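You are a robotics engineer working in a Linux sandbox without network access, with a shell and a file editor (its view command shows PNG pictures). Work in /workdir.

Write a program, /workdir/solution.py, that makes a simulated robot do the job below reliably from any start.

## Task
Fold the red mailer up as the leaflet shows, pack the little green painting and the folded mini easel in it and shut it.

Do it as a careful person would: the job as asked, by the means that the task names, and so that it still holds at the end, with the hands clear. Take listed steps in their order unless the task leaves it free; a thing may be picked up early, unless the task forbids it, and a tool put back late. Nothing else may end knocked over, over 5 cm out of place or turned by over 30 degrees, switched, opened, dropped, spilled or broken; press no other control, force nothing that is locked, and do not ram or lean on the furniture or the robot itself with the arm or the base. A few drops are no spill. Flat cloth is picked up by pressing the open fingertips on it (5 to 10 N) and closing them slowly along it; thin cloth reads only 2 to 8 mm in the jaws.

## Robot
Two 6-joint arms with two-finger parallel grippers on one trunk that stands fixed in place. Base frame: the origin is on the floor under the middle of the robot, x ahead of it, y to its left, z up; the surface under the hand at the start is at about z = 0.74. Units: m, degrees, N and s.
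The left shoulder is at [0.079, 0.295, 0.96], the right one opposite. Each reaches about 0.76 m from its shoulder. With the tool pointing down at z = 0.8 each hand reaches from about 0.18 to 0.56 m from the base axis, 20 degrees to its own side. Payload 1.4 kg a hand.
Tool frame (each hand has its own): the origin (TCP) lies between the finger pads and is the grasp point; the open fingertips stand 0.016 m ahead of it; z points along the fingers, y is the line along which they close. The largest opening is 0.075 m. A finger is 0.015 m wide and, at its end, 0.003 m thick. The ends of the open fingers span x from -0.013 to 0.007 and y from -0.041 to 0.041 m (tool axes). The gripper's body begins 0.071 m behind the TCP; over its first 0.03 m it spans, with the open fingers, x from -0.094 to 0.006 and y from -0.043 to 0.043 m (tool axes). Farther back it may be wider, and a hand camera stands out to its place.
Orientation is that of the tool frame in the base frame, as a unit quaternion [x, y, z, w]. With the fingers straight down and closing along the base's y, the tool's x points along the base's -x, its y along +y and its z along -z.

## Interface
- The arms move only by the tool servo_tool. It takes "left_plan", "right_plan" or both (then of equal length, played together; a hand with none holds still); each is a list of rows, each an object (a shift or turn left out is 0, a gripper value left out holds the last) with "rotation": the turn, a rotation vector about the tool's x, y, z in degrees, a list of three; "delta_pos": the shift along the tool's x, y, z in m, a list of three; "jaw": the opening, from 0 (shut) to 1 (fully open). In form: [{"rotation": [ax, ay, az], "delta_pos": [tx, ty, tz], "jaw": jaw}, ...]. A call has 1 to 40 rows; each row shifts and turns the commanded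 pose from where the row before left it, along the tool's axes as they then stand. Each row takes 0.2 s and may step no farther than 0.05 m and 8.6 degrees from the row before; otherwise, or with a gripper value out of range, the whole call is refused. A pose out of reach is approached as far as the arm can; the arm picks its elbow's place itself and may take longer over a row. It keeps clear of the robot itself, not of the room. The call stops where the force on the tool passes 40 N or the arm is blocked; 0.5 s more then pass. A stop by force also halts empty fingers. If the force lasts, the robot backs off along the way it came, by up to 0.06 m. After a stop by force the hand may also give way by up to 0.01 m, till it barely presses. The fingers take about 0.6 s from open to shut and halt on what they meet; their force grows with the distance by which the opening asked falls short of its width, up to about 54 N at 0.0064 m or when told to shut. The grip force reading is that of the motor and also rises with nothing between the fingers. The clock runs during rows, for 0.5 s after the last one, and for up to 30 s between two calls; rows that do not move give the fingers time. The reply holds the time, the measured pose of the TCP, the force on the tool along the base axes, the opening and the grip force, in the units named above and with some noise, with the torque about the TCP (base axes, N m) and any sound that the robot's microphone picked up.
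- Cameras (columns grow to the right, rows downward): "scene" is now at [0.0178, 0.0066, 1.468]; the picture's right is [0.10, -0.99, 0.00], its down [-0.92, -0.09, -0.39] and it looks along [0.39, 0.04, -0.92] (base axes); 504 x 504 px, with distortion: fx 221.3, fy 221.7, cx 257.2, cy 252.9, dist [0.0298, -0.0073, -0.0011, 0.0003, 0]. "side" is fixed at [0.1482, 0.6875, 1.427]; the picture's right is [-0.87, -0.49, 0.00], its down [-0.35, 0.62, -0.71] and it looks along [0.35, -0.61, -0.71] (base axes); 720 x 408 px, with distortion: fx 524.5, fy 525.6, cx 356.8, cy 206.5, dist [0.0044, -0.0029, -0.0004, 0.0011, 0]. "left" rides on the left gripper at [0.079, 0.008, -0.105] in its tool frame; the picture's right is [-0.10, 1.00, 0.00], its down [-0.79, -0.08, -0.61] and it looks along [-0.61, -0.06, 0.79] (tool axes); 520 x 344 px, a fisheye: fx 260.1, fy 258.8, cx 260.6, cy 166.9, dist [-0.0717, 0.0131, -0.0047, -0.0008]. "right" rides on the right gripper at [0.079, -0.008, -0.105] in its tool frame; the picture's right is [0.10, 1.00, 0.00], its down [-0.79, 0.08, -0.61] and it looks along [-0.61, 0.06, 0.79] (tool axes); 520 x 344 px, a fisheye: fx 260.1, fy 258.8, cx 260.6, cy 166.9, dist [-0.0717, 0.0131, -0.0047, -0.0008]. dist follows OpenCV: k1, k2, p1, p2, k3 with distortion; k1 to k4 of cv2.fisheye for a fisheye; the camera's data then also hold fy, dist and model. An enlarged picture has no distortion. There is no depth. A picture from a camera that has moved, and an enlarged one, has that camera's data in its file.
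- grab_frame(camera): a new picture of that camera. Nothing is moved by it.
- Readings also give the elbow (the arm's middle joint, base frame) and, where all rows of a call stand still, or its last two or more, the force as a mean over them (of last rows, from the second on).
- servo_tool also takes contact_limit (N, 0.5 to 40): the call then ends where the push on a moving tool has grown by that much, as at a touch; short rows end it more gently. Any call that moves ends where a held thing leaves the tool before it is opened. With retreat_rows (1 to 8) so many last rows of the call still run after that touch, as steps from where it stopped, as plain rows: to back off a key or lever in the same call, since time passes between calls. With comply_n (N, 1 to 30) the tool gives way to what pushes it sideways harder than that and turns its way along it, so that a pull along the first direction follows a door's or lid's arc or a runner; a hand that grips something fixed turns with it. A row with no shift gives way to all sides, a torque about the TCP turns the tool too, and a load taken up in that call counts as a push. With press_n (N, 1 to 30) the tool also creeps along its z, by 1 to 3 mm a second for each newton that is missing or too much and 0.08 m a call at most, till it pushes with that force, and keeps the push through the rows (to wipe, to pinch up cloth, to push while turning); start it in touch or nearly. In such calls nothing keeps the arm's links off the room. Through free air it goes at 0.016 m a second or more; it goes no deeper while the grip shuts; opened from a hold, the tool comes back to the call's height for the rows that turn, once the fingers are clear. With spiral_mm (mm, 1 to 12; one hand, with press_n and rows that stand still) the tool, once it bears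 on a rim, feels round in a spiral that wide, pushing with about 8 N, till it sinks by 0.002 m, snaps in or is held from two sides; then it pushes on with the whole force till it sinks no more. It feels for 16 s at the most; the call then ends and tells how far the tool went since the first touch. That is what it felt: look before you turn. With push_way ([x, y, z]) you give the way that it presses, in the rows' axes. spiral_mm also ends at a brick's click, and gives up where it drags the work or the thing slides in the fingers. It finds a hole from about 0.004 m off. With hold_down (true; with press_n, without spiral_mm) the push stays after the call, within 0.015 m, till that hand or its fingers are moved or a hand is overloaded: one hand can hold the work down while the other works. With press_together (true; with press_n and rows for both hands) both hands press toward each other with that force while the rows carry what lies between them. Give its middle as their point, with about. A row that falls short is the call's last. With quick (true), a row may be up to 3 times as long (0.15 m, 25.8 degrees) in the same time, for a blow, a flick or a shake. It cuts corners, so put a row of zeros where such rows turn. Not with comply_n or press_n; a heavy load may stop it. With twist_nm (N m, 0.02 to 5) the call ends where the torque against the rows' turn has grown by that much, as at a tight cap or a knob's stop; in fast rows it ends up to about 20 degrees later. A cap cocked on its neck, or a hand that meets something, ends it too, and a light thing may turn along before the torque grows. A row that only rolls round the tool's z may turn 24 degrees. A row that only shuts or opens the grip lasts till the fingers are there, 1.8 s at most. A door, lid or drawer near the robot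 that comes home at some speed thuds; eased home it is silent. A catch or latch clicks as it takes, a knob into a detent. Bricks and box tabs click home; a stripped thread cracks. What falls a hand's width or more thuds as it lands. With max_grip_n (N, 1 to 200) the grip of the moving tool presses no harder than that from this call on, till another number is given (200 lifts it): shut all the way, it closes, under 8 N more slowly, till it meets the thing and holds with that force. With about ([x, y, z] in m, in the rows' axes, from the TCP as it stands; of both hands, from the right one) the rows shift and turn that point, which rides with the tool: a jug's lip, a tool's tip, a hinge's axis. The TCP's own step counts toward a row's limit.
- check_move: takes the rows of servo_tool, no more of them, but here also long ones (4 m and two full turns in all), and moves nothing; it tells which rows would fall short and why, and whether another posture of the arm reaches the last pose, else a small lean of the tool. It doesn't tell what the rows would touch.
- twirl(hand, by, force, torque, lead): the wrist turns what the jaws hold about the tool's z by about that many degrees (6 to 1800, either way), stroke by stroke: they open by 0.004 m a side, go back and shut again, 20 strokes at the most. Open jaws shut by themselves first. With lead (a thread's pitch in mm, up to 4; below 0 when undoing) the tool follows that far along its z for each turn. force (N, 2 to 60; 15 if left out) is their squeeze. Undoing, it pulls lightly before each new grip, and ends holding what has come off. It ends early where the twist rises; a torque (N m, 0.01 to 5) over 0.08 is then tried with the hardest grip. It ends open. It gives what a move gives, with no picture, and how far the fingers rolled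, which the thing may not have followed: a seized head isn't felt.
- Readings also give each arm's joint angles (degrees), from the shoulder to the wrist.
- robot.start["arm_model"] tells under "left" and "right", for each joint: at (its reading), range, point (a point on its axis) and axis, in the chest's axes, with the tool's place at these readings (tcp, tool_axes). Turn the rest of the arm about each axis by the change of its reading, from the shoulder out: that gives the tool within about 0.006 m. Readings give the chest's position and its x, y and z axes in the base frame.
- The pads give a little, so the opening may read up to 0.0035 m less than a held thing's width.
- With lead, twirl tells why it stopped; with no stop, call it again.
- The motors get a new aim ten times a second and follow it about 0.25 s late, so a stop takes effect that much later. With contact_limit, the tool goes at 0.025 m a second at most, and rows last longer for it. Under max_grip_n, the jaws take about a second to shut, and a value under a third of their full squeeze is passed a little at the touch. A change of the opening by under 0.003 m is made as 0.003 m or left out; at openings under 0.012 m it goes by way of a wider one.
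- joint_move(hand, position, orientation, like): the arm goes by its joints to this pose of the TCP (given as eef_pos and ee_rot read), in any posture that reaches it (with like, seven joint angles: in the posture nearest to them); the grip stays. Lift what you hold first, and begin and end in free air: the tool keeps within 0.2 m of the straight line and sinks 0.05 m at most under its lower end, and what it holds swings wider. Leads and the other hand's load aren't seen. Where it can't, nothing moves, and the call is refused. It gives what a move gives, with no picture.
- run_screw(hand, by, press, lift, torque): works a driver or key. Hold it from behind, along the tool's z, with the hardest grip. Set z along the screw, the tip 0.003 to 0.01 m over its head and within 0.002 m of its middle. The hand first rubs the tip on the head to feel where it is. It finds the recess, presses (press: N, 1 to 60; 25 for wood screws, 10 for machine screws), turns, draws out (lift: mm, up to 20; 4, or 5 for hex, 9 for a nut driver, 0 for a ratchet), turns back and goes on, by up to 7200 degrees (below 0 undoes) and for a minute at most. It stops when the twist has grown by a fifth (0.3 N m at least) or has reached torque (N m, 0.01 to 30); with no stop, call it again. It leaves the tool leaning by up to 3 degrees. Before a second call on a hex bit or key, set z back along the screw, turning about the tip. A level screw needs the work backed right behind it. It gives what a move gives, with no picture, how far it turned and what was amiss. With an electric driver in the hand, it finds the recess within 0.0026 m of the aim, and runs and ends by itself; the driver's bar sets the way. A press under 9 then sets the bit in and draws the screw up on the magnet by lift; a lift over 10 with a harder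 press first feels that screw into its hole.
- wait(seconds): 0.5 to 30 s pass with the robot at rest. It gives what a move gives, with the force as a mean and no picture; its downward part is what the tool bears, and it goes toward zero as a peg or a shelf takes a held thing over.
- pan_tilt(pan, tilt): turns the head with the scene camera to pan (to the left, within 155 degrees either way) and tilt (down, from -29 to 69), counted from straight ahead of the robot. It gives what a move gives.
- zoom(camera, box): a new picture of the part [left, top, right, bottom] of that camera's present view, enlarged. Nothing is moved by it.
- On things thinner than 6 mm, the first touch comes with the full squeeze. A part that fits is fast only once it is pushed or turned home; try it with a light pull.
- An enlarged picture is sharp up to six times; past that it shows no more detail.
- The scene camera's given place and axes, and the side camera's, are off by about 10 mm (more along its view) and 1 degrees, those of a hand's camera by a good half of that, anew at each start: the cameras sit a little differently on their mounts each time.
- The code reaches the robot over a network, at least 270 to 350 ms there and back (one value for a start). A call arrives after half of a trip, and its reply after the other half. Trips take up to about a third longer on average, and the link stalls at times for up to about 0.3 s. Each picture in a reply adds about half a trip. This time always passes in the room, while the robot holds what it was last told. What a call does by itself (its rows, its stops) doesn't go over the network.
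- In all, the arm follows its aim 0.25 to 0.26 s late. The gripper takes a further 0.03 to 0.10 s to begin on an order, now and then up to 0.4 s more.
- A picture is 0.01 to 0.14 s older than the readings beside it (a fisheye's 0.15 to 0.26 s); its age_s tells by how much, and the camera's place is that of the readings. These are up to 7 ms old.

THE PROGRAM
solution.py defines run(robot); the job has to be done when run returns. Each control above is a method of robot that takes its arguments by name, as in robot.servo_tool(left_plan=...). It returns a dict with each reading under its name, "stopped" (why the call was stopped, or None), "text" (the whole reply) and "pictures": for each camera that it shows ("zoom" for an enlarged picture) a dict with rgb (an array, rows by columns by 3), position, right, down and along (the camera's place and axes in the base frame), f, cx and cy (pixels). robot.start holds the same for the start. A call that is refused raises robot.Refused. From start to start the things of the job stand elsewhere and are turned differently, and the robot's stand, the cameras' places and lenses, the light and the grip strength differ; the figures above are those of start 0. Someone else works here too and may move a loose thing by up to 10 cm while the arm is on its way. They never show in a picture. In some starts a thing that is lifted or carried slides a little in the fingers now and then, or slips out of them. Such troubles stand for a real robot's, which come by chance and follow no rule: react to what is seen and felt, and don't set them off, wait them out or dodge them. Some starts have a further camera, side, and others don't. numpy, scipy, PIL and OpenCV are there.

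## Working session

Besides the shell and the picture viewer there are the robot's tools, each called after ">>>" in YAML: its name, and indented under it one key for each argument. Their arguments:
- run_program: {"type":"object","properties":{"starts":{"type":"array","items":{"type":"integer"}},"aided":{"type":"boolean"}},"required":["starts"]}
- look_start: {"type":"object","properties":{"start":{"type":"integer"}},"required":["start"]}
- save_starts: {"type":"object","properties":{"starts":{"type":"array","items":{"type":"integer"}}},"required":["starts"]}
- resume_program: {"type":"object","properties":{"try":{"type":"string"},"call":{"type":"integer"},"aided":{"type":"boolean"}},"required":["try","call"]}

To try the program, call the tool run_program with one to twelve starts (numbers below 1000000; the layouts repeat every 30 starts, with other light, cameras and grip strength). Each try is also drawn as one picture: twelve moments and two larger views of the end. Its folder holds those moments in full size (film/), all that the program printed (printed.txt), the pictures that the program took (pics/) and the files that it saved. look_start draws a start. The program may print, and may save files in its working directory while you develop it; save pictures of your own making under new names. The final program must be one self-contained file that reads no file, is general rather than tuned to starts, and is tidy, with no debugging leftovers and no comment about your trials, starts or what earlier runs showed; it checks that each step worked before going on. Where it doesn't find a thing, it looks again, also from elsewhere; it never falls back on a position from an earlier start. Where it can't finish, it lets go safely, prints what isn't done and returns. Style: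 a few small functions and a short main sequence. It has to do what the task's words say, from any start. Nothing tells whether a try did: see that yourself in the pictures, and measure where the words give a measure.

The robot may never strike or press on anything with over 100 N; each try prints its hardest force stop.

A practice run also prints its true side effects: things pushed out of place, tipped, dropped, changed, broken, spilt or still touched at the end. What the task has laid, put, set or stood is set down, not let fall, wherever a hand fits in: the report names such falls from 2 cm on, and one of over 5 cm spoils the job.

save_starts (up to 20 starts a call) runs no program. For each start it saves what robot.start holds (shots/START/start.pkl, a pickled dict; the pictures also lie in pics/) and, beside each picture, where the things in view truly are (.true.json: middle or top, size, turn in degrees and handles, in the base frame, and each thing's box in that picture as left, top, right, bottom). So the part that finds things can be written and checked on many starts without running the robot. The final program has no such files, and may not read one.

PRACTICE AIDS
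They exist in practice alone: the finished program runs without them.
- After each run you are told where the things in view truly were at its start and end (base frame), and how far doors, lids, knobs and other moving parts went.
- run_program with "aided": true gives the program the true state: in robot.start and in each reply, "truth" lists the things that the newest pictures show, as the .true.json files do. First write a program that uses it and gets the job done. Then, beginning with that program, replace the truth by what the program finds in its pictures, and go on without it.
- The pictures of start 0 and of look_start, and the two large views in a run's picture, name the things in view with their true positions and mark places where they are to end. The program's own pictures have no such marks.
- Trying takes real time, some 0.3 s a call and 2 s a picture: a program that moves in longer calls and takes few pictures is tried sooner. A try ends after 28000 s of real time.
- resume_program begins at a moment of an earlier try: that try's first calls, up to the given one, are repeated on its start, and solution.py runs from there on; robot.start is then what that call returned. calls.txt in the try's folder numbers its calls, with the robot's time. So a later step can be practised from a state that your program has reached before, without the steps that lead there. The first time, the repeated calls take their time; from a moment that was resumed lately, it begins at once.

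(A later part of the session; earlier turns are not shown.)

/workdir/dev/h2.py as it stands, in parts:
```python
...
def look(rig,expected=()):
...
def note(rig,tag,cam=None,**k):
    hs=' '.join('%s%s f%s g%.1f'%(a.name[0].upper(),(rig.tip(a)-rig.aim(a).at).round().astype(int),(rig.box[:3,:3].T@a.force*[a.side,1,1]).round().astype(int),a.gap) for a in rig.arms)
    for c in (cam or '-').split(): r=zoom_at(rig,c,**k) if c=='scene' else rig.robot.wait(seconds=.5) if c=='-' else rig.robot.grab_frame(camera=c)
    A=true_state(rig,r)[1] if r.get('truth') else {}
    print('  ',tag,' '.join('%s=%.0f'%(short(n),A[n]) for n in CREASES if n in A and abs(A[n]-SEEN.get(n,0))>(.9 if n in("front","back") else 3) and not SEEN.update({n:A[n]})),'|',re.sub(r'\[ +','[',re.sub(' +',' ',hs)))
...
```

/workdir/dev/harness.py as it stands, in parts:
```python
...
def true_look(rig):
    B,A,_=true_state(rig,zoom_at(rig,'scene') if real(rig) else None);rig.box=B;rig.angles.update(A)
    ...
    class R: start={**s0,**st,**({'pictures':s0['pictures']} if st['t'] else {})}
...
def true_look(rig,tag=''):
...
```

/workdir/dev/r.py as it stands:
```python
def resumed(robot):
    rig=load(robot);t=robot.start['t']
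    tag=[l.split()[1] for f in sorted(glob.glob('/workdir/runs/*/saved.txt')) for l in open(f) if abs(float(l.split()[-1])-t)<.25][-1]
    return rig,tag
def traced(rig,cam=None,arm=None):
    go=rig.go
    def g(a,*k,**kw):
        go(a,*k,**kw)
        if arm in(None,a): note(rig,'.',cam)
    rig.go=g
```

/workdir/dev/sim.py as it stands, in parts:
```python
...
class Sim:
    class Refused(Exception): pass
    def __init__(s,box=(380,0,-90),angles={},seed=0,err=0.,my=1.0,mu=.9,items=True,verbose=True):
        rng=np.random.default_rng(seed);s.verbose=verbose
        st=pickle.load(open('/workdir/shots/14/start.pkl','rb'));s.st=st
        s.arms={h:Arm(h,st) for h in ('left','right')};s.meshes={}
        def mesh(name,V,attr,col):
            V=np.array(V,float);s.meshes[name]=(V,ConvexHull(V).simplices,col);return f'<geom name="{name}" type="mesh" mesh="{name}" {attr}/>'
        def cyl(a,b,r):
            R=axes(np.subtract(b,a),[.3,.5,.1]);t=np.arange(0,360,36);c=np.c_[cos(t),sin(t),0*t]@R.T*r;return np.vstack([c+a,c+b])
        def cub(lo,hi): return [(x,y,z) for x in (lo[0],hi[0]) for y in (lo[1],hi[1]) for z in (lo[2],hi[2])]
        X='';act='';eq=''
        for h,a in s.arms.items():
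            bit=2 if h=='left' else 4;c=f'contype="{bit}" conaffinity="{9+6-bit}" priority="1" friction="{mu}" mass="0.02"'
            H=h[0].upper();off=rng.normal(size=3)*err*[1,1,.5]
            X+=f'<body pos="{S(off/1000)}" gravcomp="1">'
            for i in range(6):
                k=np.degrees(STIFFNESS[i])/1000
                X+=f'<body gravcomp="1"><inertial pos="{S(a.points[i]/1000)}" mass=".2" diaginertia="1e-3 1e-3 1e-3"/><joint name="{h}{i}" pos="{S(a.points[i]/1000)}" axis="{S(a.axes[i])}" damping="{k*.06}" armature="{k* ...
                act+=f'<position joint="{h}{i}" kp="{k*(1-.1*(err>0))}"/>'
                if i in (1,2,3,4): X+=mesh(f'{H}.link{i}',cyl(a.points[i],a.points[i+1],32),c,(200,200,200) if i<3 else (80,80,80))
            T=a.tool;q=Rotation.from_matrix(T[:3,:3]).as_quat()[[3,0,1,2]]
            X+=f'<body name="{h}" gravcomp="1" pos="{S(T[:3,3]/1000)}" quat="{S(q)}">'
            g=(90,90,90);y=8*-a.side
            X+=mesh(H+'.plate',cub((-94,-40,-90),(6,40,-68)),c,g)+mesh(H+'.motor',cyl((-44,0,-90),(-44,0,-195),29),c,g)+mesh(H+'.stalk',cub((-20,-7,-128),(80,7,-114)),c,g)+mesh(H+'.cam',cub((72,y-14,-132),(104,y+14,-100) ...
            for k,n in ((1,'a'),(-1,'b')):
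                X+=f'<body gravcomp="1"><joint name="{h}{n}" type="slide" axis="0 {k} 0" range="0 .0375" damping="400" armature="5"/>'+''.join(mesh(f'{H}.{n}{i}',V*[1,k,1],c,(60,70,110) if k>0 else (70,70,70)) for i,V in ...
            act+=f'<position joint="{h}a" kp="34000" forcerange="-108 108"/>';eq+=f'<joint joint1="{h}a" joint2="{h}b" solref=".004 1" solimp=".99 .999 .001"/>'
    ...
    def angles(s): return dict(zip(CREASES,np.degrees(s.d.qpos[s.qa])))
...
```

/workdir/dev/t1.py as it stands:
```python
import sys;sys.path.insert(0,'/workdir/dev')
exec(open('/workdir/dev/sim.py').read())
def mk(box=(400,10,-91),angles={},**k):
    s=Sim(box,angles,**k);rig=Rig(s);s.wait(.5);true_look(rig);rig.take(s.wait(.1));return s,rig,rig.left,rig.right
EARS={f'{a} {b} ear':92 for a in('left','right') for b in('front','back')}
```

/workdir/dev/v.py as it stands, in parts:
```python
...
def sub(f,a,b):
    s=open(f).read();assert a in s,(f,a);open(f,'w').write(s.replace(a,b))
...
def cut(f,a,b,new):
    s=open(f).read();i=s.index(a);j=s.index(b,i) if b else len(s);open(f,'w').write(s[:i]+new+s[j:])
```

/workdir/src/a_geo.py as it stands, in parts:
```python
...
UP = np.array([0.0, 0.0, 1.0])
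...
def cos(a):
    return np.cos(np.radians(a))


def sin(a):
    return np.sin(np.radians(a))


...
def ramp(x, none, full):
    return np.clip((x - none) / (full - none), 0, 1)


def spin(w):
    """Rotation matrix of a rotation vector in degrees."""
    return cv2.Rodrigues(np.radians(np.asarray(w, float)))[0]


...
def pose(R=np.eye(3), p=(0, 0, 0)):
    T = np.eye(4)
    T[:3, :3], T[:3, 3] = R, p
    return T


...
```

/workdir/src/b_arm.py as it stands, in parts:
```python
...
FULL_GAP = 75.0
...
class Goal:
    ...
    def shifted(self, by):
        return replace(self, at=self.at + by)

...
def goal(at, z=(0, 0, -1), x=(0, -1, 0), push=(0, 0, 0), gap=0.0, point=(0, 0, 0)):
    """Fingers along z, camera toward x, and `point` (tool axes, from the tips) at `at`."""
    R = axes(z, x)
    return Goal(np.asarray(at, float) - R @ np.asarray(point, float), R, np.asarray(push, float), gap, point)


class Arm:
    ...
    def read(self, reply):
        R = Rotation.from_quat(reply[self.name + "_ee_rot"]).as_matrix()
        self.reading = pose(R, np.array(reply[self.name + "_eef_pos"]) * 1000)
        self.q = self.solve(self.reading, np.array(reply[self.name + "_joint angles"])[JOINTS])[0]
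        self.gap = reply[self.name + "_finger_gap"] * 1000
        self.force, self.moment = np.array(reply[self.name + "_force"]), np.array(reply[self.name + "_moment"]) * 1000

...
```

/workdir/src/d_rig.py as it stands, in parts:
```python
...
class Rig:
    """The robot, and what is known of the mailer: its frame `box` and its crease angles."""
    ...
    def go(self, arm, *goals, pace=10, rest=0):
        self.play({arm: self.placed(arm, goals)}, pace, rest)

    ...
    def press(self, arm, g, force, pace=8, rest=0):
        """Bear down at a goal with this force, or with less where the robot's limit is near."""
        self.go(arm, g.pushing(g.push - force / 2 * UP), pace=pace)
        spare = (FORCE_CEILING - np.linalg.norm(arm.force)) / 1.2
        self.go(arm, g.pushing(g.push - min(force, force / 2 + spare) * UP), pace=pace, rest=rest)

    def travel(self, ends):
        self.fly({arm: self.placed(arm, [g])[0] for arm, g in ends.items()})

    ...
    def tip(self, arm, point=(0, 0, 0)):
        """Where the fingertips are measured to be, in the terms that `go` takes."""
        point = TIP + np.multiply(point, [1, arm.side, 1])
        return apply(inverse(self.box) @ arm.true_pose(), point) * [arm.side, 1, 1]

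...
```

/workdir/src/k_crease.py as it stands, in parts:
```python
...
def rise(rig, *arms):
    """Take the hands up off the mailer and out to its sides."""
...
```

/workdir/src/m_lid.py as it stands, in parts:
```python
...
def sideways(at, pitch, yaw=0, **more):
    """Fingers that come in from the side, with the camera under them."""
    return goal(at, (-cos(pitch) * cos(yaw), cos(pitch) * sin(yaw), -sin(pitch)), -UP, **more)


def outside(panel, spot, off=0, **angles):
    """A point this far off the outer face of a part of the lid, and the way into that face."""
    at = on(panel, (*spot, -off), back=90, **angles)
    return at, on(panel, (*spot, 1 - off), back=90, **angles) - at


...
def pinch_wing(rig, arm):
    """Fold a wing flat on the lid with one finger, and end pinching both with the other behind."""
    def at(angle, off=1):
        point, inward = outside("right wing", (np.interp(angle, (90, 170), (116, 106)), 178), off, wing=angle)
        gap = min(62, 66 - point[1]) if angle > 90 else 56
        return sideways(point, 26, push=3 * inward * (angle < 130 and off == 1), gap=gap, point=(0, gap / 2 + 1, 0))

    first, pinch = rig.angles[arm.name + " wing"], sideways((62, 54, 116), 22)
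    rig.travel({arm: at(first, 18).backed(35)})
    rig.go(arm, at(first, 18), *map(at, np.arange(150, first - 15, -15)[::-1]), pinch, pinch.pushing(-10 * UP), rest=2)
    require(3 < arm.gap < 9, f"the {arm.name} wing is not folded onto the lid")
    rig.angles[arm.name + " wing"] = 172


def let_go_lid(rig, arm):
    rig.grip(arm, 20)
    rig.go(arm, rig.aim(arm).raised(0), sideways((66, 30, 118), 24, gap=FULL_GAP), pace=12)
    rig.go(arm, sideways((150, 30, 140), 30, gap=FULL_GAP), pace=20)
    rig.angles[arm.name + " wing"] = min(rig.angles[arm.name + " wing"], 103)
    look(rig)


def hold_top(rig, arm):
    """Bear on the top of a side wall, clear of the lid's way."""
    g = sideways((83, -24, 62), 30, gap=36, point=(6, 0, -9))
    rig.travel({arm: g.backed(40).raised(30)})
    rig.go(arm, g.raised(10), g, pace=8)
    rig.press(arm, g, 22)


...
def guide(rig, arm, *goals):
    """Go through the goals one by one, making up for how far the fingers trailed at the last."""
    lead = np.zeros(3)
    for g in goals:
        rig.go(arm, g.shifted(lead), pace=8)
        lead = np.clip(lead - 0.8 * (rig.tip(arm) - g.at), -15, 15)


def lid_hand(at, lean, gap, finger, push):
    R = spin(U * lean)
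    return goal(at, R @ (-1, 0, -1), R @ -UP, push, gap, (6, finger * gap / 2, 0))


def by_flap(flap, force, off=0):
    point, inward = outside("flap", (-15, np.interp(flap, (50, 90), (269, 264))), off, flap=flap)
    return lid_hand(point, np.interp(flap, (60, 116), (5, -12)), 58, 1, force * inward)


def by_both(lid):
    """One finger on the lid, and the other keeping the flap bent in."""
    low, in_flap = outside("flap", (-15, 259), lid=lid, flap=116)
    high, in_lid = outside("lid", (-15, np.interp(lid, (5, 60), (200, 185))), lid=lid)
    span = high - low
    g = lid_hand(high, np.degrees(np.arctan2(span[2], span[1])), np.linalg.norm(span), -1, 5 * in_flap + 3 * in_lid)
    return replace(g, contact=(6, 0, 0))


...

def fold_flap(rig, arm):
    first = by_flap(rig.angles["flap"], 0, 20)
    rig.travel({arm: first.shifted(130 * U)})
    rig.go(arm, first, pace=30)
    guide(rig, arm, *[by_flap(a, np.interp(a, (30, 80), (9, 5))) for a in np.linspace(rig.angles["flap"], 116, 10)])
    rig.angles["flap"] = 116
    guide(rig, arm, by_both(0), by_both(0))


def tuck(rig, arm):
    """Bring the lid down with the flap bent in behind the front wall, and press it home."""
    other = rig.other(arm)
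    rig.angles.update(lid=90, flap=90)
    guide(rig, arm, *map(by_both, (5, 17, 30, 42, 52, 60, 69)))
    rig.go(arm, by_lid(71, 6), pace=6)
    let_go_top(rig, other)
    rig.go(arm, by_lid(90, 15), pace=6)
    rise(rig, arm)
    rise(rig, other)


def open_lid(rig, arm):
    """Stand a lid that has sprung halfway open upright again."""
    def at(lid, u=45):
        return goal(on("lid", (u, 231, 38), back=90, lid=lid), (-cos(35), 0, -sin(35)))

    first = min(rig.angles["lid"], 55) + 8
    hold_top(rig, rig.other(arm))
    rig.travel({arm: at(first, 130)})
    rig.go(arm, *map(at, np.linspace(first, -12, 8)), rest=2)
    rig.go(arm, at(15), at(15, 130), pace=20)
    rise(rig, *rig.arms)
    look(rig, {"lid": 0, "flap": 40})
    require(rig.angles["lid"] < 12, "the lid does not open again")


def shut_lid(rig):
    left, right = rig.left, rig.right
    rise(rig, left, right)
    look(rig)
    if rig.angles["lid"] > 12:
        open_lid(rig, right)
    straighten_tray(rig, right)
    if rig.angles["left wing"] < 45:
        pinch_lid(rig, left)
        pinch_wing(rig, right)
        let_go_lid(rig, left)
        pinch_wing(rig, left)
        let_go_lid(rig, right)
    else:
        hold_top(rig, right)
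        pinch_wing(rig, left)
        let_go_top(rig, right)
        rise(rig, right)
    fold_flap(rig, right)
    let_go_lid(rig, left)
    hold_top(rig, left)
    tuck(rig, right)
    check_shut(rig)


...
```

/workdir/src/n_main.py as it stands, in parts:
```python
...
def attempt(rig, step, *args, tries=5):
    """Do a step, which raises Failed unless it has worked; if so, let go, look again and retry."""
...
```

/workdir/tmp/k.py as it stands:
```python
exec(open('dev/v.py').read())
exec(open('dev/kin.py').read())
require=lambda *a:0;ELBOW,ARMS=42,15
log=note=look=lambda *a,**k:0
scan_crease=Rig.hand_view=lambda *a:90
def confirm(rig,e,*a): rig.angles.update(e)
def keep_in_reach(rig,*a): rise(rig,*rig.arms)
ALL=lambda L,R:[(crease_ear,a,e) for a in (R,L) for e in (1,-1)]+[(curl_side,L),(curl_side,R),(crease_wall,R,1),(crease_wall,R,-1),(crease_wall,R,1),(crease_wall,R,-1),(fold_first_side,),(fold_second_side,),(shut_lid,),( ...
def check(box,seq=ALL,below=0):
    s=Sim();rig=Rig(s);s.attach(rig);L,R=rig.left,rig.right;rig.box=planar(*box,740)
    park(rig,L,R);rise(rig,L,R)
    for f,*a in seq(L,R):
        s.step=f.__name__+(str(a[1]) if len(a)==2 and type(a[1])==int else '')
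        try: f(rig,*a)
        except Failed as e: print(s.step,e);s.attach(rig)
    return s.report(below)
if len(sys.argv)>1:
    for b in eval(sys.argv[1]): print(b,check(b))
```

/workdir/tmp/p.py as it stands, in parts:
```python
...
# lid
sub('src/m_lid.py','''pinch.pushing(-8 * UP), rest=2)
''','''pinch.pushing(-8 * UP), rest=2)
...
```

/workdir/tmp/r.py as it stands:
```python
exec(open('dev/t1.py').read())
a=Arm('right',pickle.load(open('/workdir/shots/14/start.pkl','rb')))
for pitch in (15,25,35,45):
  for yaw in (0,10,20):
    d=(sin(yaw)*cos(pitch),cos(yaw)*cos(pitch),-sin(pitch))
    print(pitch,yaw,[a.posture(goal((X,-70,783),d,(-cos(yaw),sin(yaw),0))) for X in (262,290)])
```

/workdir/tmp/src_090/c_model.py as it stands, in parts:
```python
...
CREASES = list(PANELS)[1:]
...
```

View /workdir/tmp/a.png

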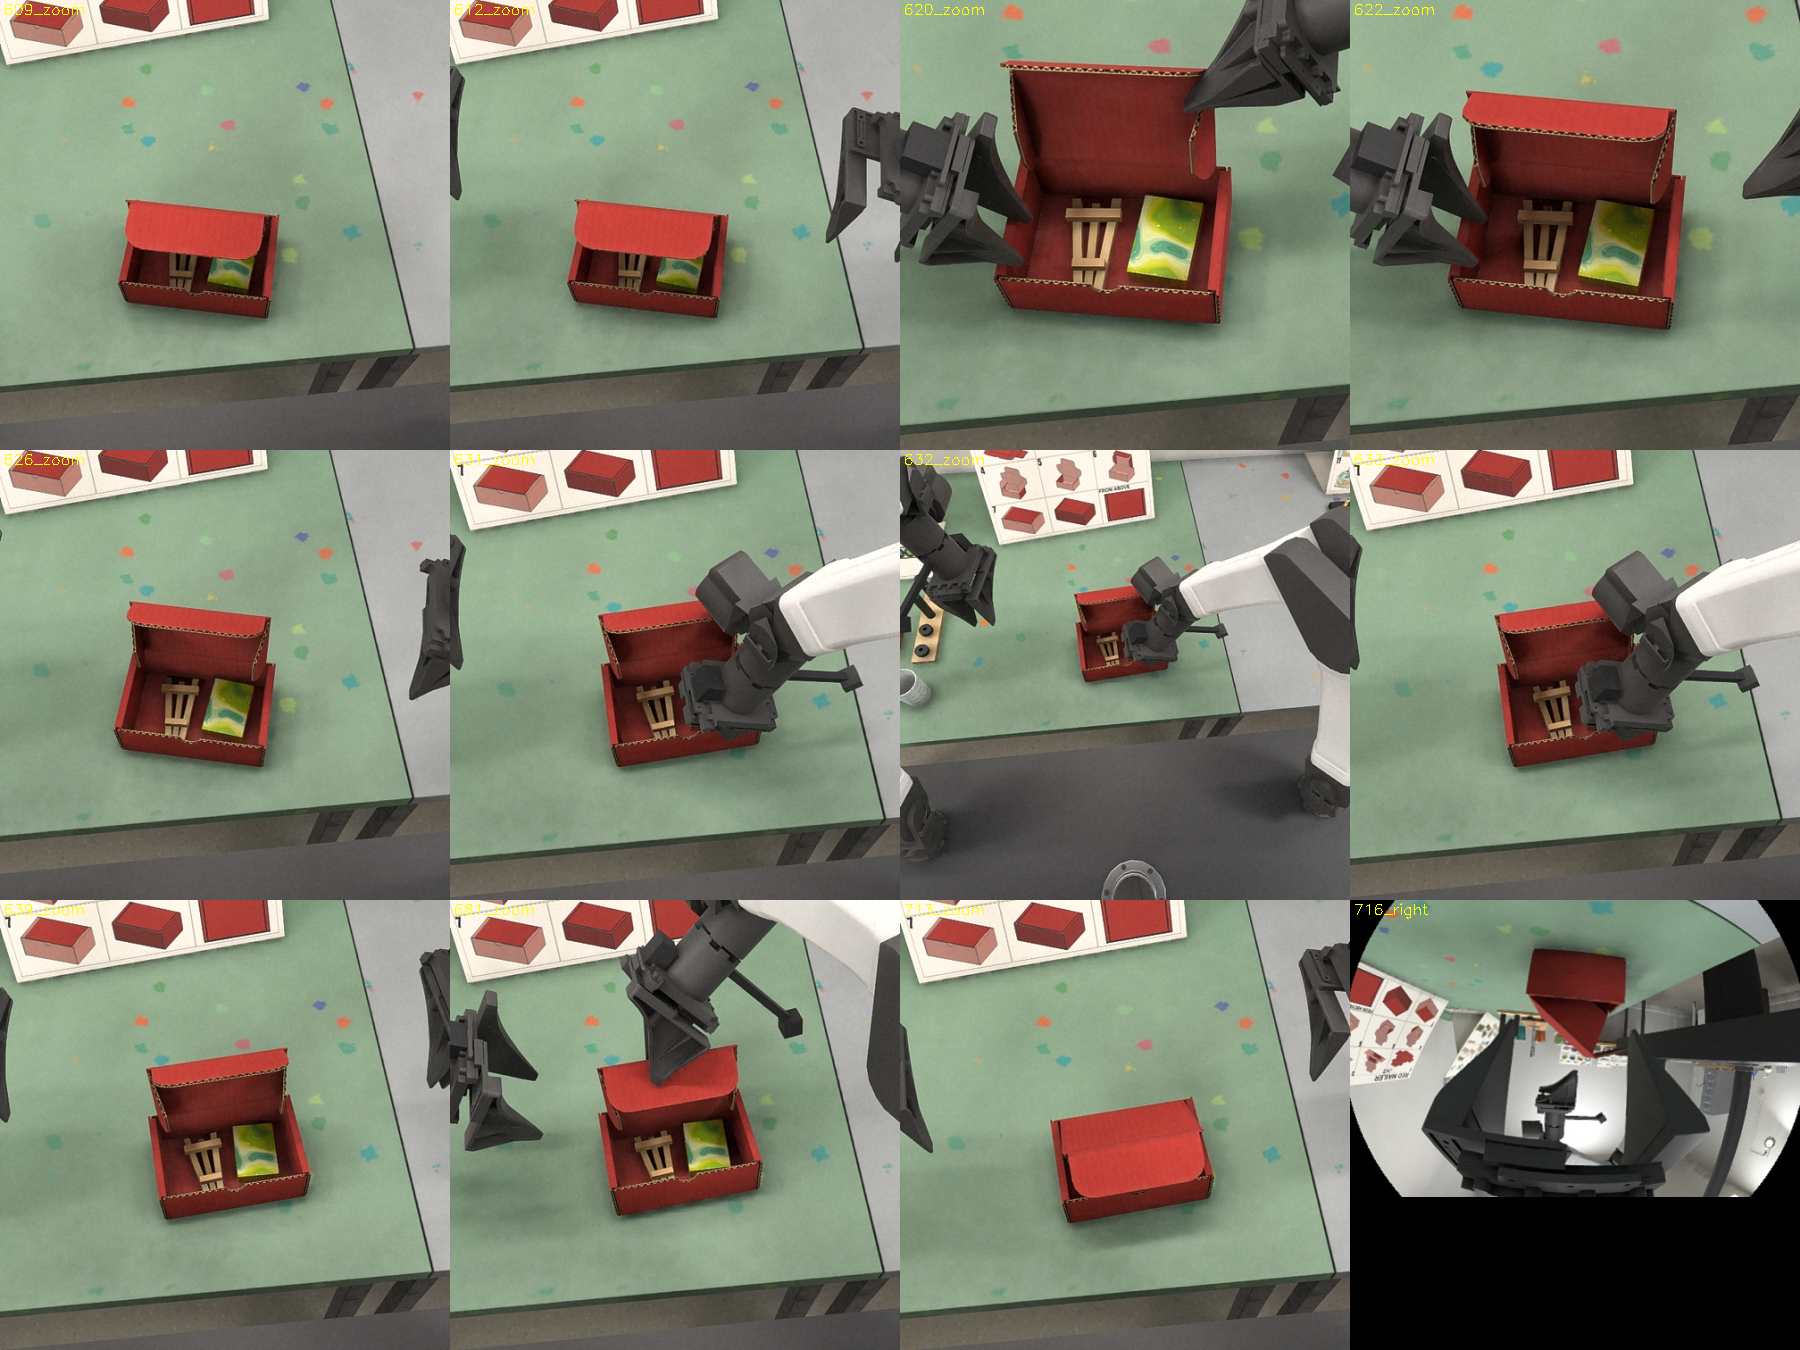

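```bash
cd /workdir && cat > tmp/x.py <<'E'
exec(open('dev/v.py').read())
f='src/m_lid.py'
sub(f,"(116, 106)), 178), off","(116, 106)), 169), off")
sub(f,"sideways((62, 54, 116), 22)","sideways((61, 54, 105), 22)")
sub(f,"sideways((66, 30, 118), 24, gap=FULL_GAP)","sideways((66, 30, 107), 24, gap=FULL_GAP)")
sub(f,"    guide(rig, arm, *[by_flap(a, np.interp(a, (30, 80), (9, 5))) for a in np.linspace(rig.angles[\"flap\"], 116, 10)])","    rig.go(arm, *[by_flap(a, np.interp(a, (40, 90), (9, 5))) for a in np.linspace(rig.angles[\"flap\"], 116, 10)])")
sub(f,"    g = sideways((83, -24, 62), 30, gap=36, point=(6, 0, -9))\n","    g = goal((81, -12, 62), (-sin(50), 0, -cos(50)))\n")
sub(f,"rig.press(arm, g, 22)","rig.press(arm, g, 18)")
sub(f,"(5, 17, 30, 42, 52, 60, 69)","(5, 17, 30, 42, 52, 60, 66, 70)")
sub(f,'look(rig, {"lid": 0, "flap": 40})','look(rig, {"lid": 0})')
sub(f,'''    rise(rig, *rig.arms)
    look(rig, {"lid": 0})''','''    rise(rig, *rig.arms)
    rig.angles["flap"] = 52
    look(rig, {"lid": 0})''')
E
python3 tmp/x.py; cat > tmp/t.py <<'E'
def run(robot):
    rig,tag=resumed(robot);print(tag)
    global tuck,open_lid,fold_flap
    t0,o0,f0=tuck,open_lid,fold_flap
    def tuck(rig,arm): note(rig,'held','scene');traced(rig,None,arm);t0(rig,arm);del rig.go
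    def fold_flap(rig,arm): traced(rig,None,arm);f0(rig,arm);del rig.go
    try: attempt(rig,shut_lid,tries=2)
    except Failed as e: print('FAILED',e)
E
cat >> dev/h2.py <<'E'
import builtins
def print(*a,**k):
    with open('log.txt','a') as f: builtins.print(*a,**k,file=f)
    if a and str(a[0]).startswith(('Trying','Not done','FAILED','The hands')): builtins.print(*a,**k)
E
python3 tmp/k.py "[(380,10,-91),(412,10,-91)]"; ./mk2 dev/h2.py dev/r.py tmp/t.py
```

```text
(380, 10, -91) 
(412, 10, -91) 
```

>>> resume_program:
  try: "092_start38"
  call: 466
  aided: true

```text
start 38: the program ran to its end; ended at 1446 s after 177 calls; force stops 0; side effects: none; picture: runs/100_start38/film.png
truly, at the start (base frame, m): red mailer middle [0.522, 0.159, 0.741], turned 149.0 degrees; little green painting middle [0.355, -0.166, 0.748], turned -46.0 degrees; red mailer inside top [0.52, 0.155, 0.743], turned 149.0 degrees; folded mini easel middle [0.646, -0.095, 0.749], turned 149.0 degrees; drain hopper middle [0.335, 0.64, 0.765], turned -90.0 degrees; catch beaker middle [0.335, 0.415, 0.775], turned -90.0 degrees; red mailer tuck flap middle [0.393, -0.057, 0.741], turned to -0.0 degrees (shut 90.0, open 0.0); thumb nut middle [0.431, 0.415, 0.757], turned -90.0 degrees; red mailer lid middle [0.435, 0.012, 0.741], turned to -0.0 degrees (shut 90.0, open 0.0); red mailer right lid wing middle [0.35, 0.062, 0.741], turned to 0.0 degrees (shut 90.0, open 0.0); thumb nut middle [0.483, 0.415, 0.757], turned -90.0 degrees; spacer tube middle [0.529, 0.415, 0.787], turned -90.0 degrees; red mailer left lid wing middle [0.519, -0.039, 0.741], turned to 0.0 degrees (shut 90.0, open 0.0); peg board middle [0.505, 0.415, 0.753], turned -90.0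 degrees; spacer tube middle [0.579, 0.415, 0.787], turned -90.0 degrees; red mailer back wall middle [0.478, 0.085, 0.741], turned to -0.0 degrees (shut 90.0, open 0.0)
truly, at the end (base frame, m): red mailer middle [0.387, 0.004, 0.741], turned -98.0 degrees; little green painting middle [0.389, -0.036, 0.751], turned -102.0 degrees; red mailer inside top [0.391, 0.004, 0.743], turned -98.0 degrees; folded mini easel middle [0.396, 0.03, 0.752], turned 85.0 degrees; red mailer right wall top middle [0.376, -0.08, 0.801], turned to 88.7 degrees (shut 90.0, open 0.0); red mailer right lid wing middle [0.377, -0.067, 0.821], turned to 103.1 degrees (shut 90.0, open 0.0); red mailer right outer wall middle [0.375, -0.083, 0.771], turned to 89.5 degrees (shut 90.0, open 0.0); red mailer right inner wall middle [0.376, -0.076, 0.772], turned to 90.6 degrees (shut 90.0, open 0.0); red mailer left lid wing middle [0.396, 0.076, 0.821], turned to 103.2 degrees (shut 90.0, open 0.0); red mailer left wall top middle [0.398, 0.089, 0.8], turned to 92.4 degrees (shut 90.0, open 0.0); red mailer lid middle [0.401, 0.002, 0.837], turned to 48.0 degrees (shut 90.0, open 0.0); red mailer tuck flap middle [0.354, 0.009, 0.898], turned to -34.9 degrees (shut 90.0, open 0.0); red mailer left outer wall middle [0.399, 0.092, 0.771], turned to 89.5 degrees (shut 90.0, open 0.0); red mailer left inner wall middle [0.398, 0.085, 0.771], turned to 86.9 degrees (shut 90.0, open 0.0); red mailer left back ear middle [0.429, 0.085, 0.769], turned to 89.5 degrees (shut 90.0, open 0.0); red mailer front wall middle [0.331, 0.012, 0.771], turned to 90.0 degrees (shut 90.0, open 0.0)
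truly, parts that move: red mailer tuck flap turns from 90 (shut) to 0 (open) degrees: -0 at the start, -68 to 31.8 on the way, -34.9 at the end; red mailer lid turns from 90 (shut) to 0 (open) degrees: -0 at the start, -10.9 to 87.8 on the way, 48 at the end; red mailer right lid wing turns from 90 (shut) to 0 (open) degrees: 0 at the start, 0 to 172 on the way, 103.1 at the end; red mailer left lid wing turns from 90 (shut) to 0 (open) degrees: 0 at the start, 0 to 172 on the way, 103.2 at the end; red mailer back wall turns from 90 (shut) to 0 (open) degrees: -0 at the start, -0 to 91.3 on the way, 91 at the end; red mailer left wall top turns from 90 (shut) to 0 (open) degrees: 84.4 at the start, 84.4 to 92.9 on the way, 92.4 at the end; red mailer left inner wall turns from 90 (shut) to 0 (open) degrees: 94.8 at the start, 86.8 to 94.9 on the way, 86.9 at the end; red mailer left outer wall turns from 90 (shut) to 0 (open) degrees: 89.5 at the start, 89.4 to 90.5 on the way, 89.5 at the end
Trying again: the lid does not stay shut.
FAILED the lid does not stay shut
```

```bash
cd /workdir; cat runs/100*/log.txt
```

```text
shut_lid
#33 shut_lid -2 -1 y-1    lfe:103/90 | g 56 3 f 2 3
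#34 slide_tray 1 6 y-1 * lfe=92  | g 2 3 f 10 2
#35 straighten_tray 0 0 y0    lt:99/84 | g 12 3 f 2 1
#36 let_go_lid -2 1 y-2    lt:102/84 | g 5 75 f 11 12
#37 let_go_lid 2 3 y1    lt:104/84 | g 75 4 f 10 14
   . front=90 back=90 rw=103 rt=89 lfe=90 lbe=90 lw=172 lo=90 lt=84 li=95 | R[-3 -1 3] f[3 -4 -1] g57.0 L[-4 -1 2] f[-1 -1 11] g4.4
   . flap=32 | R[-15 28 15] f[2 3 11] g56.7 L[-4 -3 2] f[2 -3 11] g4.4
   .  | R[-10 25 1] f[-2 2 2] g33.7 L[-4 -3 2] f[1 -4 13] g4.4
   . back=91 | R[-14 33 3] f[-5 11 3] g33.5 L[-6 -6 2] f[-1 -5 13] g4.5
#38 let_go_lid 14 -60 y2 * flap=128  flap:128/31 lt:106/84 | g 34 75 f 13 14
   held lw=103 lt=91 li=89 | R[1 2 -4] f[0 0 -1] g34.1 L[0 -4 -4] f[-1 1 14] g0.0
   . lid=17 | R[1 9 -6] f[-1 5 0] g33.9 L[-1 -4 -5] f[0 1 12] g0.0
   . lid=32 | R[2 10 -4] f[0 5 0] g36.7 L[-1 -4 -5] f[-1 0 13] g0.0
   . lid=46 | R[3 6 -3] f[0 3 2] g36.8 L[-1 -4 -5] f[-1 1 13] g0.0
   . lid=58 | R[0 7 0] f[-2 2 1] g39.7 L[-1 -4 -5] f[0 0 12] g0.0
   . lid=68 | R[1 6 1] f[-2 2 0] g39.7 L[-1 -4 -5] f[0 0 14] g0.0
   . lid=78 | R[0 9 1] f[0 0 2] g42.6 L[-1 -4 -5] f[0 0 13] g0.0
   . lid=84 lw=110 | R[0 8 3] f[1 0 3] g42.6 L[-1 -4 -5] f[0 0 14] g0.0
   . lw=117 | R[-4 11 8] f[0 -1 6] g42.6 L[-1 -4 -5] f[-1 0 13] g0.0
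   . rfe=90 | R[4 -7 -7] f[1 -1 1] g62.3 L[-1 -4 -5] f[0 -1 13] g0.0
   . lid=88 flap=17 lw=103 | R[5 -9 -3] f[7 -3 24] g61.8 L[-1 -1 -1] f[0 1 0] g0.0
#39 check_shut -8 -2 y-3  flap=83 rw=90 lfe=98 lbe=102 lw=90  lt:108/92 lw:90/103 rw:90/103 lbe:102/90 flap:83/26 front:86/90 | g 62 0 f 25 14
lid 55.64
Trying again: the lid does not stay shut.
#40 attempt -1 0 y-0  lid=50 flap=55 lfe=90 lbe=90 lt=91  lw:90/103 rw:89/103 | g 74 75 f 2 3
#41 shut_lid -0 0 y0    rw:88/103 lw:91/103 flap:55/26 | g 74 75 f 2 1
#42 open_lid 1 1 y1  lid=1 flap=57 rw=96  lw:90/103 flap:57/24 back:93/89 | g 0 0 f 4 17
#43 slide_tray -1 0 y0 *   lw:88/103 | g 2 0 f 5 1
#44 straighten_tray 0 -0 y0  rw=103  lw:88/103 flap:56/24 back:93/89 | g 12 0 f 3 1
   . back=90 lid=6 flap=24 ri=90 lw=172 | R[-1 -1 1] f[2 -3 0] g59.0 L[-6 -1 6] f[0 -1 11] g4.6
   . lid=10 | R[2 3 -2] f[1 -4 3] g59.0 L[-6 1 5] f[0 1 9] g4.6
   . lid=16 flap=8 | R[0 4 -1] f[1 -2 4] g37.2 L[-6 5 5] f[0 1 10] g4.7
   .  | R[-1 6 -1] f[0 1 2] g37.1 L[-6 5 5] f[2 -1 10] g4.7
#45 let_go_lid -6 -9 y-8  front=97 flap=122  ERR -2 7 y1 t7 FALLBACK flap:122/8 front:97/90 | g 35 75 f 16 14
   held lid=-1 lw=104 | R[-1 -1 2] f[-1 -1 4] g35.4 L[1 -1 -4] f[3 3 17] g0.0
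   . lid=15 flap=-8 | R[-2 -7 2] f[-2 1 6] g36.2 L[1 -1 -4] f[3 3 16] g0.0
   . lid=27 flap=-30 | R[-2 -7 4] f[-2 0 7] g35.8 L[0 -1 -4] f[2 0 14] g0.0
   . back=88 lid=43 flap=-39 | R[-6 -11 6] f[-4 -4 9] g35.9 L[0 -1 -4] f[2 2 14] g0.0
   . lid=60 flap=-49 | R[-5 -12 2] f[-4 -4 6] g39.2 L[-1 0 -4] f[0 1 14] g0.0
   . back=87 lid=69 | R[-4 -13 -1] f[-5 -6 5] g39.2 L[-1 0 -4] f[-1 1 15] g0.0
   . lid=76 flap=-52 | R[-2 -11 -2] f[-2 -5 6] g42.5 L[-1 0 -4] f[-1 1 13] g0.0
   . lid=82 | R[0 -9 -5] f[0 -5 4] g42.5 L[-1 0 -4] f[0 1 15] g0.0
   . flap=-48 | R[3 -7 -5] f[5 -8 10] g42.4 L[-1 0 -5] f[0 1 13] g0.0
   . back=91 lid=69 flap=-52 | R[-2 3 1] f[2 -1 5] g61.1 L[-1 0 -4] f[0 1 13] g0.0
   . lid=81 flap=-68 | R[-8 0 5] f[3 -2 18] g61.0 L[1 0 -2] f[0 1 -1] g0.0
#46 check_shut 6 4 y2  front=89 rw=90 lw=90  rw:90/103 lw:90/103 flap:90/-35 | g 61 0 f 19 17
lid 51.23
FAILED the lid does not stay shut
```

```bash
cd /workdir && sed -i 's/items=True,verbose=True):/items=True,verbose=True,soft=1.):/; s/kp="{k\*(1-.1\*(err>0))}"/kp="{k*(1-.1*(err>0))*(soft if i>2 else 1)}"/' dev/sim.py && cat > tmp/f2.py <<'E'
import sys
exec(open('dev/sim.py').read())
def look(rig,e=()): true_look(rig)
require=lambda *a:0;Rig.play=_play
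def trial(fn,soft,mu,my,flap=0,dv=0,dz=0,assume=None):
    A={n:90. for n in CREASES if n.split()[-1] not in('lid','flap','wing')};A.update({'right wing':103,'left wing':103,'flap':flap})
    s=Sim((395,10,-91),A,0,0,my,mu=mu,items=False,verbose=False,soft=soft)
    i=s.m.joint('box').dofadr[0];s.m.dof_damping[i:i+6]=1e6
    for n in ('lid','back'): s.m.dof_damping[s.m.joint(n).dofadr[0]]=1e4
    rig=Rig(s);look(rig);rig.box=rig.box@pose(p=(0,dv,dz));rise(rig,rig.right)
    if assume is not None: rig.angles['flap']=assume
    fn(rig,rig.right);return int(s.angles()['flap'])
def variant(F=(9,5),lean=((60,116),(5,-12)),r=(269,264),fa=(40,90),fwd=0):
    def by(flap,force,off=0):
        point,inward=outside("flap",(-15,np.interp(flap,(50,90),r)),off,flap=flap)
        return lid_hand(point,np.interp(flap,*lean),58,1,force*inward-fwd*V*(force>0)*np.interp(flap,(0,40,75,100),(0,1,1,0)))
    def fn(rig,arm):
        first=by(rig.angles["flap"],0,20)
        rig.travel({arm: first.shifted(130*U)});rig.go(arm,first,pace=30)
        rig.go(arm,*[by(a,np.interp(a,fa,F)) for a in np.linspace(rig.angles["flap"],116,10)])
    return fn
def table(name,fn,**k):
    print(name,' | '.join(' '.join('%4d'%trial(fn,soft,mu,my,**k) for soft,my in ((1,.6),(.7,.8),(.55,.8),(.45,1.))) for mu in (.3,.8)),flush=True)
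if len(sys.argv)>1: exec(sys.argv[1])
E
time python3 tmp/f2.py "
table('098',variant((5,5),r=(264,264)))
table('100',variant())
table('lean30',variant(lean=((60,116),(30,-12))))
table('lean40',variant(lean=((70,116),(40,-12)),r=(262,264)))
table('lean30 7',variant((7,7),lean=((80,116),(30,-12)),r=(262,264)))
"
```

```text
098  116  112   28   28 |  116  114  113   22
100   33    2  112    7 |  115  114  113    7
lean30   35  112   30   30 |  115  114  113   27
lean40  116   32   30   30 |  116  109  103   27
lean30 7  116  116   31   31 |  116  116  115   28
real	0m18.248s
user	0m18.240s
sys	0m0.141s
```

```bash
cd /workdir && cat >> tmp/f2.py <<'E'
E
python3 - <<'E'
s=open('/workdir/tmp/f2.py').read()
s=s.replace("fwd=0):","fwd=0,pitch=((0,1),(45,45)),end=116,gap=58,u=-15):").replace("(-15,np.interp","(u,np.interp").replace('["flap"],116,10)','["flap"],end,10)')
s=s.replace("        return lid_hand(point,np.interp(flap,*lean),58,1,force*inward-fwd*V*(force>0)*np.interp(flap,(0,40,75,100),(0,1,1,0)))",
"        R=spin(U*np.interp(flap,*lean));p=np.interp(flap,*pitch)\n        return goal(point,R@(-cos(p),0,-sin(p)),R@-UP,force*inward,gap,(6,gap/2,0))")
open('/workdir/tmp/f2.py','w').write(s)
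E
time python3 tmp/f2.py "
for p in (15,22,30):
  for F in ((5,5),(7,5),(9,7)):
    table('p%d %s'%(p,F),variant(F,r=(264,264),pitch=((70,116),(p,45))))
table('old',variant((7,7),r=(268,268),pitch=((70,116),(40,40)),end=90,gap=0,lean=((0,1),(5,5))))
"
```

```text
p15 (5, 5)  116  109   98   29 |  116    0  105   93
p15 (7, 5)  116  108  101   29 |  115  108  105   94
p15 (9, 7)  116  113  107   31 |  116  112  111   99
p22 (5, 5)  116  110   30   28 |  115  111  108   23
p22 (7, 5)  116  109  103   27 |  115  109  107   98
p22 (9, 7)  115  115  109   31 |  116  112  111  105
p30 (5, 5)  116  110   29   26 |  116  112  110   21
p30 (7, 5)  116  110  103   28 |  116  112  111   24
p30 (9, 7)  116  116  111   29 |  116  115  114  107
old   95   90   89    5 |   93   90   89   31
real	0m32.988s
user	0m33.068s
sys	0m0.132s
```

```bash
cd /workdir && time python3 tmp/f2.py "
for F,r in (((9,7),264),((11,7),262),((12,7),260)):
    fn=variant(F,r=(r,264),pitch=((80,116),(20,45)),fa=(60,116))
    for k in (dict(),dict(dz=6,dv=-5),dict(dz=-5,dv=6),dict(flap=55,assume=0),dict(flap=55,assume=0,dz=6,dv=-5)): table('%s %d %-44s'%(F,r,k),fn,**k)
"
```

```text
(9, 7) 264 {}                                            116  114  107   33 |  116  113  110  103
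(9, 7) 264 {'dz': 6, 'dv': -5}                             0  103   97   32 |  110  106  105   94
(9, 7) 264 {'dz': -5, 'dv': 6}                           116  116  115   31 |  116  116  116  111
(9, 7) 264 {'flap': 55, 'assume': 0}                     116  113  108   98 |  116  112  109  103
(9, 7) 264 {'flap': 55, 'assume': 0, 'dz': 6, 'dv': -5}   33   35   35   37 |   70   66   57   58
(11, 7) 262 {}                                            116  113  108   36 |  116  113  110  103
(11, 7) 262 {'dz': 6, 'dv': -5}                             0  103   98   34 |    0  104  103   95
(11, 7) 262 {'dz': -5, 'dv': 6}                           116  116  116   36 |  116  116  116  112
(11, 7) 262 {'flap': 55, 'assume': 0}                     116  113   39   39 |  116  112  101  103
(11, 7) 262 {'flap': 55, 'assume': 0, 'dz': 6, 'dv': -5}   34   36   34   38 |   67   67   60   60
(12, 7) 260 {}                                            116  113  108   37 |  116  114  111  104
(12, 7) 260 {'dz': 6, 'dv': -5}                             0   31   98   34 |    0  105  102   96
(12, 7) 260 {'dz': -5, 'dv': 6}                           116  116  116   37 |  116  116  116  112
(12, 7) 260 {'flap': 55, 'assume': 0}                     116   39   40   40 |  116  114  102   78
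(12, 7) 260 {'flap': 55, 'assume': 0, 'dz': 6, 'dv': -5}   35   36   34   37 |   64   66   57   62
real	0m46.588s
user	0m46.622s
sys	0m0.180s
```

```bash
cd /workdir && cat > tmp/x.py <<'E'
exec(open('dev/v.py').read())
f='src/m_lid.py'
cut(f,"def lid_hand","def by_both",'''def lid_hand(at, lean, gap, finger, push, pitch=45):
    R = spin(U * lean)
    return goal(at, R @ (-cos(pitch), 0, -sin(pitch)), R @ -UP, push, gap, (6, finger * gap / 2, 0))


def by_flap(flap, force, off=0):
    """A finger behind the flap. The hand lies flat at first, since its wrist then gives least to a sideways push."""
    point, inward = outside("flap", (-15, 263), off, flap=flap)
    return lid_hand(point, np.interp(flap, (60, 116), (5, -12)), 58, 1, force * inward, np.interp(flap, (80, 116), (20, 45)))


''')
cut(f,"def fold_flap","def tuck",'''def fold_flap(rig, arm):
    """Bend the tuck flap in past square, and end with one finger on it and the other behind the lid."""
    look(rig, {"flap": rig.angles["flap"]})
    rest = max(rig.angles["flap"], 0)
    first = by_flap(rest / 3, 0, 20)
    rig.travel({arm: first.shifted(130 * U)})
    rig.go(arm, first, pace=30)
    rig.go(arm, *[by_flap(a, np.interp(a, (60, 116), (9, 6)) * ramp(a, rest - 1, 1.8 * rest + 10))
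                  for a in np.linspace(rest / 3, 116, 10)])
    guide(rig, arm, by_both(0), by_both(0))
    require(np.linalg.norm(rig.tip(arm) - by_both(0).at) < 14, "the tuck flap does not bend")
    confirm(rig, {"flap": 112})


''')
sub(f,'''    rig.angles["flap"] = 52
    look(rig, {"lid": 0})''','''    look(rig, {"lid": 0})''')
sub(f,'''        rise(rig, right)
    fold_flap''','''        rise(rig, right)
        rig.angles.update(lid=3, flap=52)
    fold_flap''')
E
python3 tmp/x.py; python3 tmp/k.py "[(380,10,-91),(412,10,-91),(395,25,-85),(395,-10,-97)]"; python3 tmp/f2.py "
confirm=lambda *a:0
def fn(rig,arm):
    global look
    l,look=look,lambda *a:0
    fold_flap(rig,arm);look=l
for k in (dict(),dict(dz=6,dv=-5),dict(dz=-5,dv=6),dict(flap=55),dict(flap=55,dz=6,dv=-5),dict(flap=38,assume=52),dict(flap=24),dict(flap=55,assume=34)): table('%-44s'%k,fn,**k)
"; ./mk2 dev/h2.py dev/r.py tmp/t.py
```

```text
(380, 10, -91) 
(412, 10, -91) 
(395, 25, -85) 
(395, -10, -97) 
{}                                            115  112  109   32 |  116  113  112  102
{'dz': 6, 'dv': -5}                            16  101   99   33 |  110  106  104   90
{'dz': -5, 'dv': 6}                           116  116  115   25 |  116  116  116  106
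{'flap': 55}                                  114  112  108  104 |  116  114  112  105
{'flap': 55, 'dz': 6, 'dv': -5}               106  102   99   97 |  109  106  103   97
{'flap': 38, 'assume': 52}                    115  112  108   38 |  115  114  111  102
{'flap': 24}                                  115  112  109   33 |  116  113  111  103
{'flap': 55, 'assume': 34}                    115  112  108  102 |  116  115  113  107
```

```bash
cd /workdir && sed -i 's/tries=2/tries=1/' tmp/t.py && ./mk2 dev/h2.py dev/r.py tmp/t.py
```

```text
(no output)
```

>>> resume_program:
  try: "092_start38"
  call: 466
  aided: true

```text
start 38: the program ran to its end; ended at 1181 s after 44 calls; force stops 0; side effects: mailer lid is still touched; mailer left dust is still touched; picture: runs/101_start38/film.png
truly, at the start (base frame, m): red mailer middle [0.522, 0.159, 0.741], turned 149.0 degrees; little green painting middle [0.355, -0.166, 0.748], turned -46.0 degrees; red mailer inside top [0.52, 0.155, 0.743], turned 149.0 degrees; folded mini easel middle [0.646, -0.095, 0.749], turned 149.0 degrees; drain hopper middle [0.335, 0.64, 0.765], turned -90.0 degrees; catch beaker middle [0.335, 0.415, 0.775], turned -90.0 degrees; red mailer tuck flap middle [0.393, -0.057, 0.741], turned to -0.0 degrees (shut 90.0, open 0.0); thumb nut middle [0.431, 0.415, 0.757], turned -90.0 degrees; red mailer lid middle [0.435, 0.012, 0.741], turned to -0.0 degrees (shut 90.0, open 0.0); red mailer right lid wing middle [0.35, 0.062, 0.741], turned to 0.0 degrees (shut 90.0, open 0.0); thumb nut middle [0.483, 0.415, 0.757], turned -90.0 degrees; spacer tube middle [0.529, 0.415, 0.787], turned -90.0 degrees; red mailer left lid wing middle [0.519, -0.039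, 0.741], turned to 0.0 degrees (shut 90.0, open 0.0); peg board middle [0.505, 0.415, 0.753], turned -90.0 degrees; spacer tube middle [0.579, 0.415, 0.787], turned -90.0 degrees; red mailer back wall middle [0.478, 0.085, 0.741], turned to -0.0 degrees (shut 90.0, open 0.0)
truly, at the end (base frame, m): red mailer middle [0.396, 0.001, 0.741], turned -95.0 degrees; little green painting middle [0.402, -0.037, 0.751], turned -100.0 degrees; red mailer inside top [0.4, 0.001, 0.743], turned -95.0 degrees; folded mini easel middle [0.4, 0.027, 0.752], turned 89.0 degrees; red mailer left lid wing middle [0.45, 0.052, 0.856], turned to 172.0 degrees (shut 90.0, open 0.0); red mailer tuck flap middle [0.43, -0.002, 0.93], turned to 36.0 degrees (shut 90.0, open 0.0); red mailer lid middle [0.448, -0.004, 0.855], turned to 1.1 degrees (shut 90.0, open 0.0); red mailer left wall top middle [0.403, 0.086, 0.801], turned to 84.4 degrees (shut 90.0, open 0.0); red mailer left back ear middle [0.434, 0.083, 0.769], turned to 89.5 degrees (shut 90.0, open 0.0); red mailer left inner wall middle [0.403, 0.082, 0.772], turned to 94.9 degrees (shut 90.0, open 0.0); red mailer left outer wall middle [0.404, 0.089, 0.771], turned to 89.6 degrees (shut 90.0, open 0.0); red mailer right lid wing middle [0.421, -0.074, 0.855], turned to 103.4 degrees (shut 90.0, open 0.0); red mailer back wall middle [0.451, -0.004, 0.771], turned to 91.3 degrees (shut 90.0, open 0.0); red mailer front wall middle [0.339, 0.006, 0.771], turned to 89.8 degrees (shut 90.0, open 0.0); red mailer right wall top middle [0.388, -0.084, 0.801], turned to 89.1 degrees (shut 90.0, open 0.0); red mailer right inner wall middle [0.388, -0.08, 0.772], turned to 90.2 degrees (shut 90.0, open 0.0)
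truly, parts that move: red mailer tuck flap turns from 90 (shut) to 0 (open) degrees: -0 at the start, -0 to 36.5 on the way, 36 at the end; red mailer lid turns from 90 (shut) to 0 (open) degrees: -0 at the start, -0 to 2.2 on the way, 1.1 at the end; red mailer right lid wing turns from 90 (shut) to 0 (open) degrees: 0 at the start, 0 to 172 on the way, 103.4 at the end; red mailer left lid wing turns from 90 (shut) to 0 (open) degrees: 0 at the start, 0 to 172 on the way, 172 at the end; red mailer back wall turns from 90 (shut) to 0 (open) degrees: -0 at the start, -0 to 91.3 on the way, 91.3 at the end; red mailer left wall top turns from 90 (shut) to 0 (open) degrees: 84.4 at the start, 84.4 to 84.4 on the way, 84.4 at the end; red mailer left inner wall turns from 90 (shut) to 0 (open) degrees: 94.8 at the start, 94.8 to 94.9 on the way, 94.9 at the end; red mailer left outer wall turns from 90 (shut) to 0 (open) degrees: 89.5 at the start, 89.5 to 89.6 on the way, 89.6 at the end
FAILED the tuck flap does not bend
```

```bash
cd /workdir; cat runs/101*/log.txt
```

```text
shut_lid
#33 shut_lid -2 -1 y-1    lfe:103/90 | g 56 3 f 2 3
#34 slide_tray 1 6 y-1 * lfe=96  | g 2 3 f 4 3
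#35 straighten_tray 1 0 y0    lt:98/84 | g 12 3 f 3 2
#36 let_go_lid -2 2 y-2    lt:102/84 | g 5 75 f 12 9
#37 let_go_lid 2 3 y1    lt:104/84 | g 75 4 f 11 12
#38 fold_flap -1 0 y0  flap=5 lw=167  lt:105/84 | g 75 4 f 0 0
   . front=90 back=90 rw=103 rt=89 lfe=90 lbe=90 lw=172 lo=90 lt=84 li=95 | R[-3 -2 2] f[2 -3 0] g57.0 L[-3 -2 2] f[0 -2 11] g4.2
   . flap=36 | R[-16 28 15] f[1 3 11] g56.7 L[-3 -2 2] f[0 -3 10] g4.3
   .  | R[-7 26 -3] f[-1 2 2] g34.5 L[-3 -3 2] f[3 -3 11] g4.3
   . back=91 | R[-8 32 -3] f[-3 12 0] g34.2 L[-6 -7 2] f[0 -6 12] g4.4
FAILED the tuck flap does not bend
```

```bash
cd /workdir && cat > tmp/t.py <<'E'
def run(robot):
    rig,tag=resumed(robot);print(tag)
    global tuck,open_lid,fold_flap
    t0,o0,f0=tuck,open_lid,fold_flap
    def tuck(rig,arm): note(rig,'held','scene');traced(rig,None,arm);t0(rig,arm);del rig.go
    def fold_flap(rig,arm):
        go=rig.go
        def g(a,*k,**kw):
            for x in k: go(a,x,**kw);note(rig,'.','right');print(rig.tip(a,x.contact)-(0,56.5,170),a.q)
        rig.go=g;f0(rig,arm);del rig.go
    try: attempt(rig,shut_lid,tries=1)
    except Failed as e: print('FAILED',e)
E
./mk2 dev/h2.py dev/r.py tmp/t.py
```

```text
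(no output)
```

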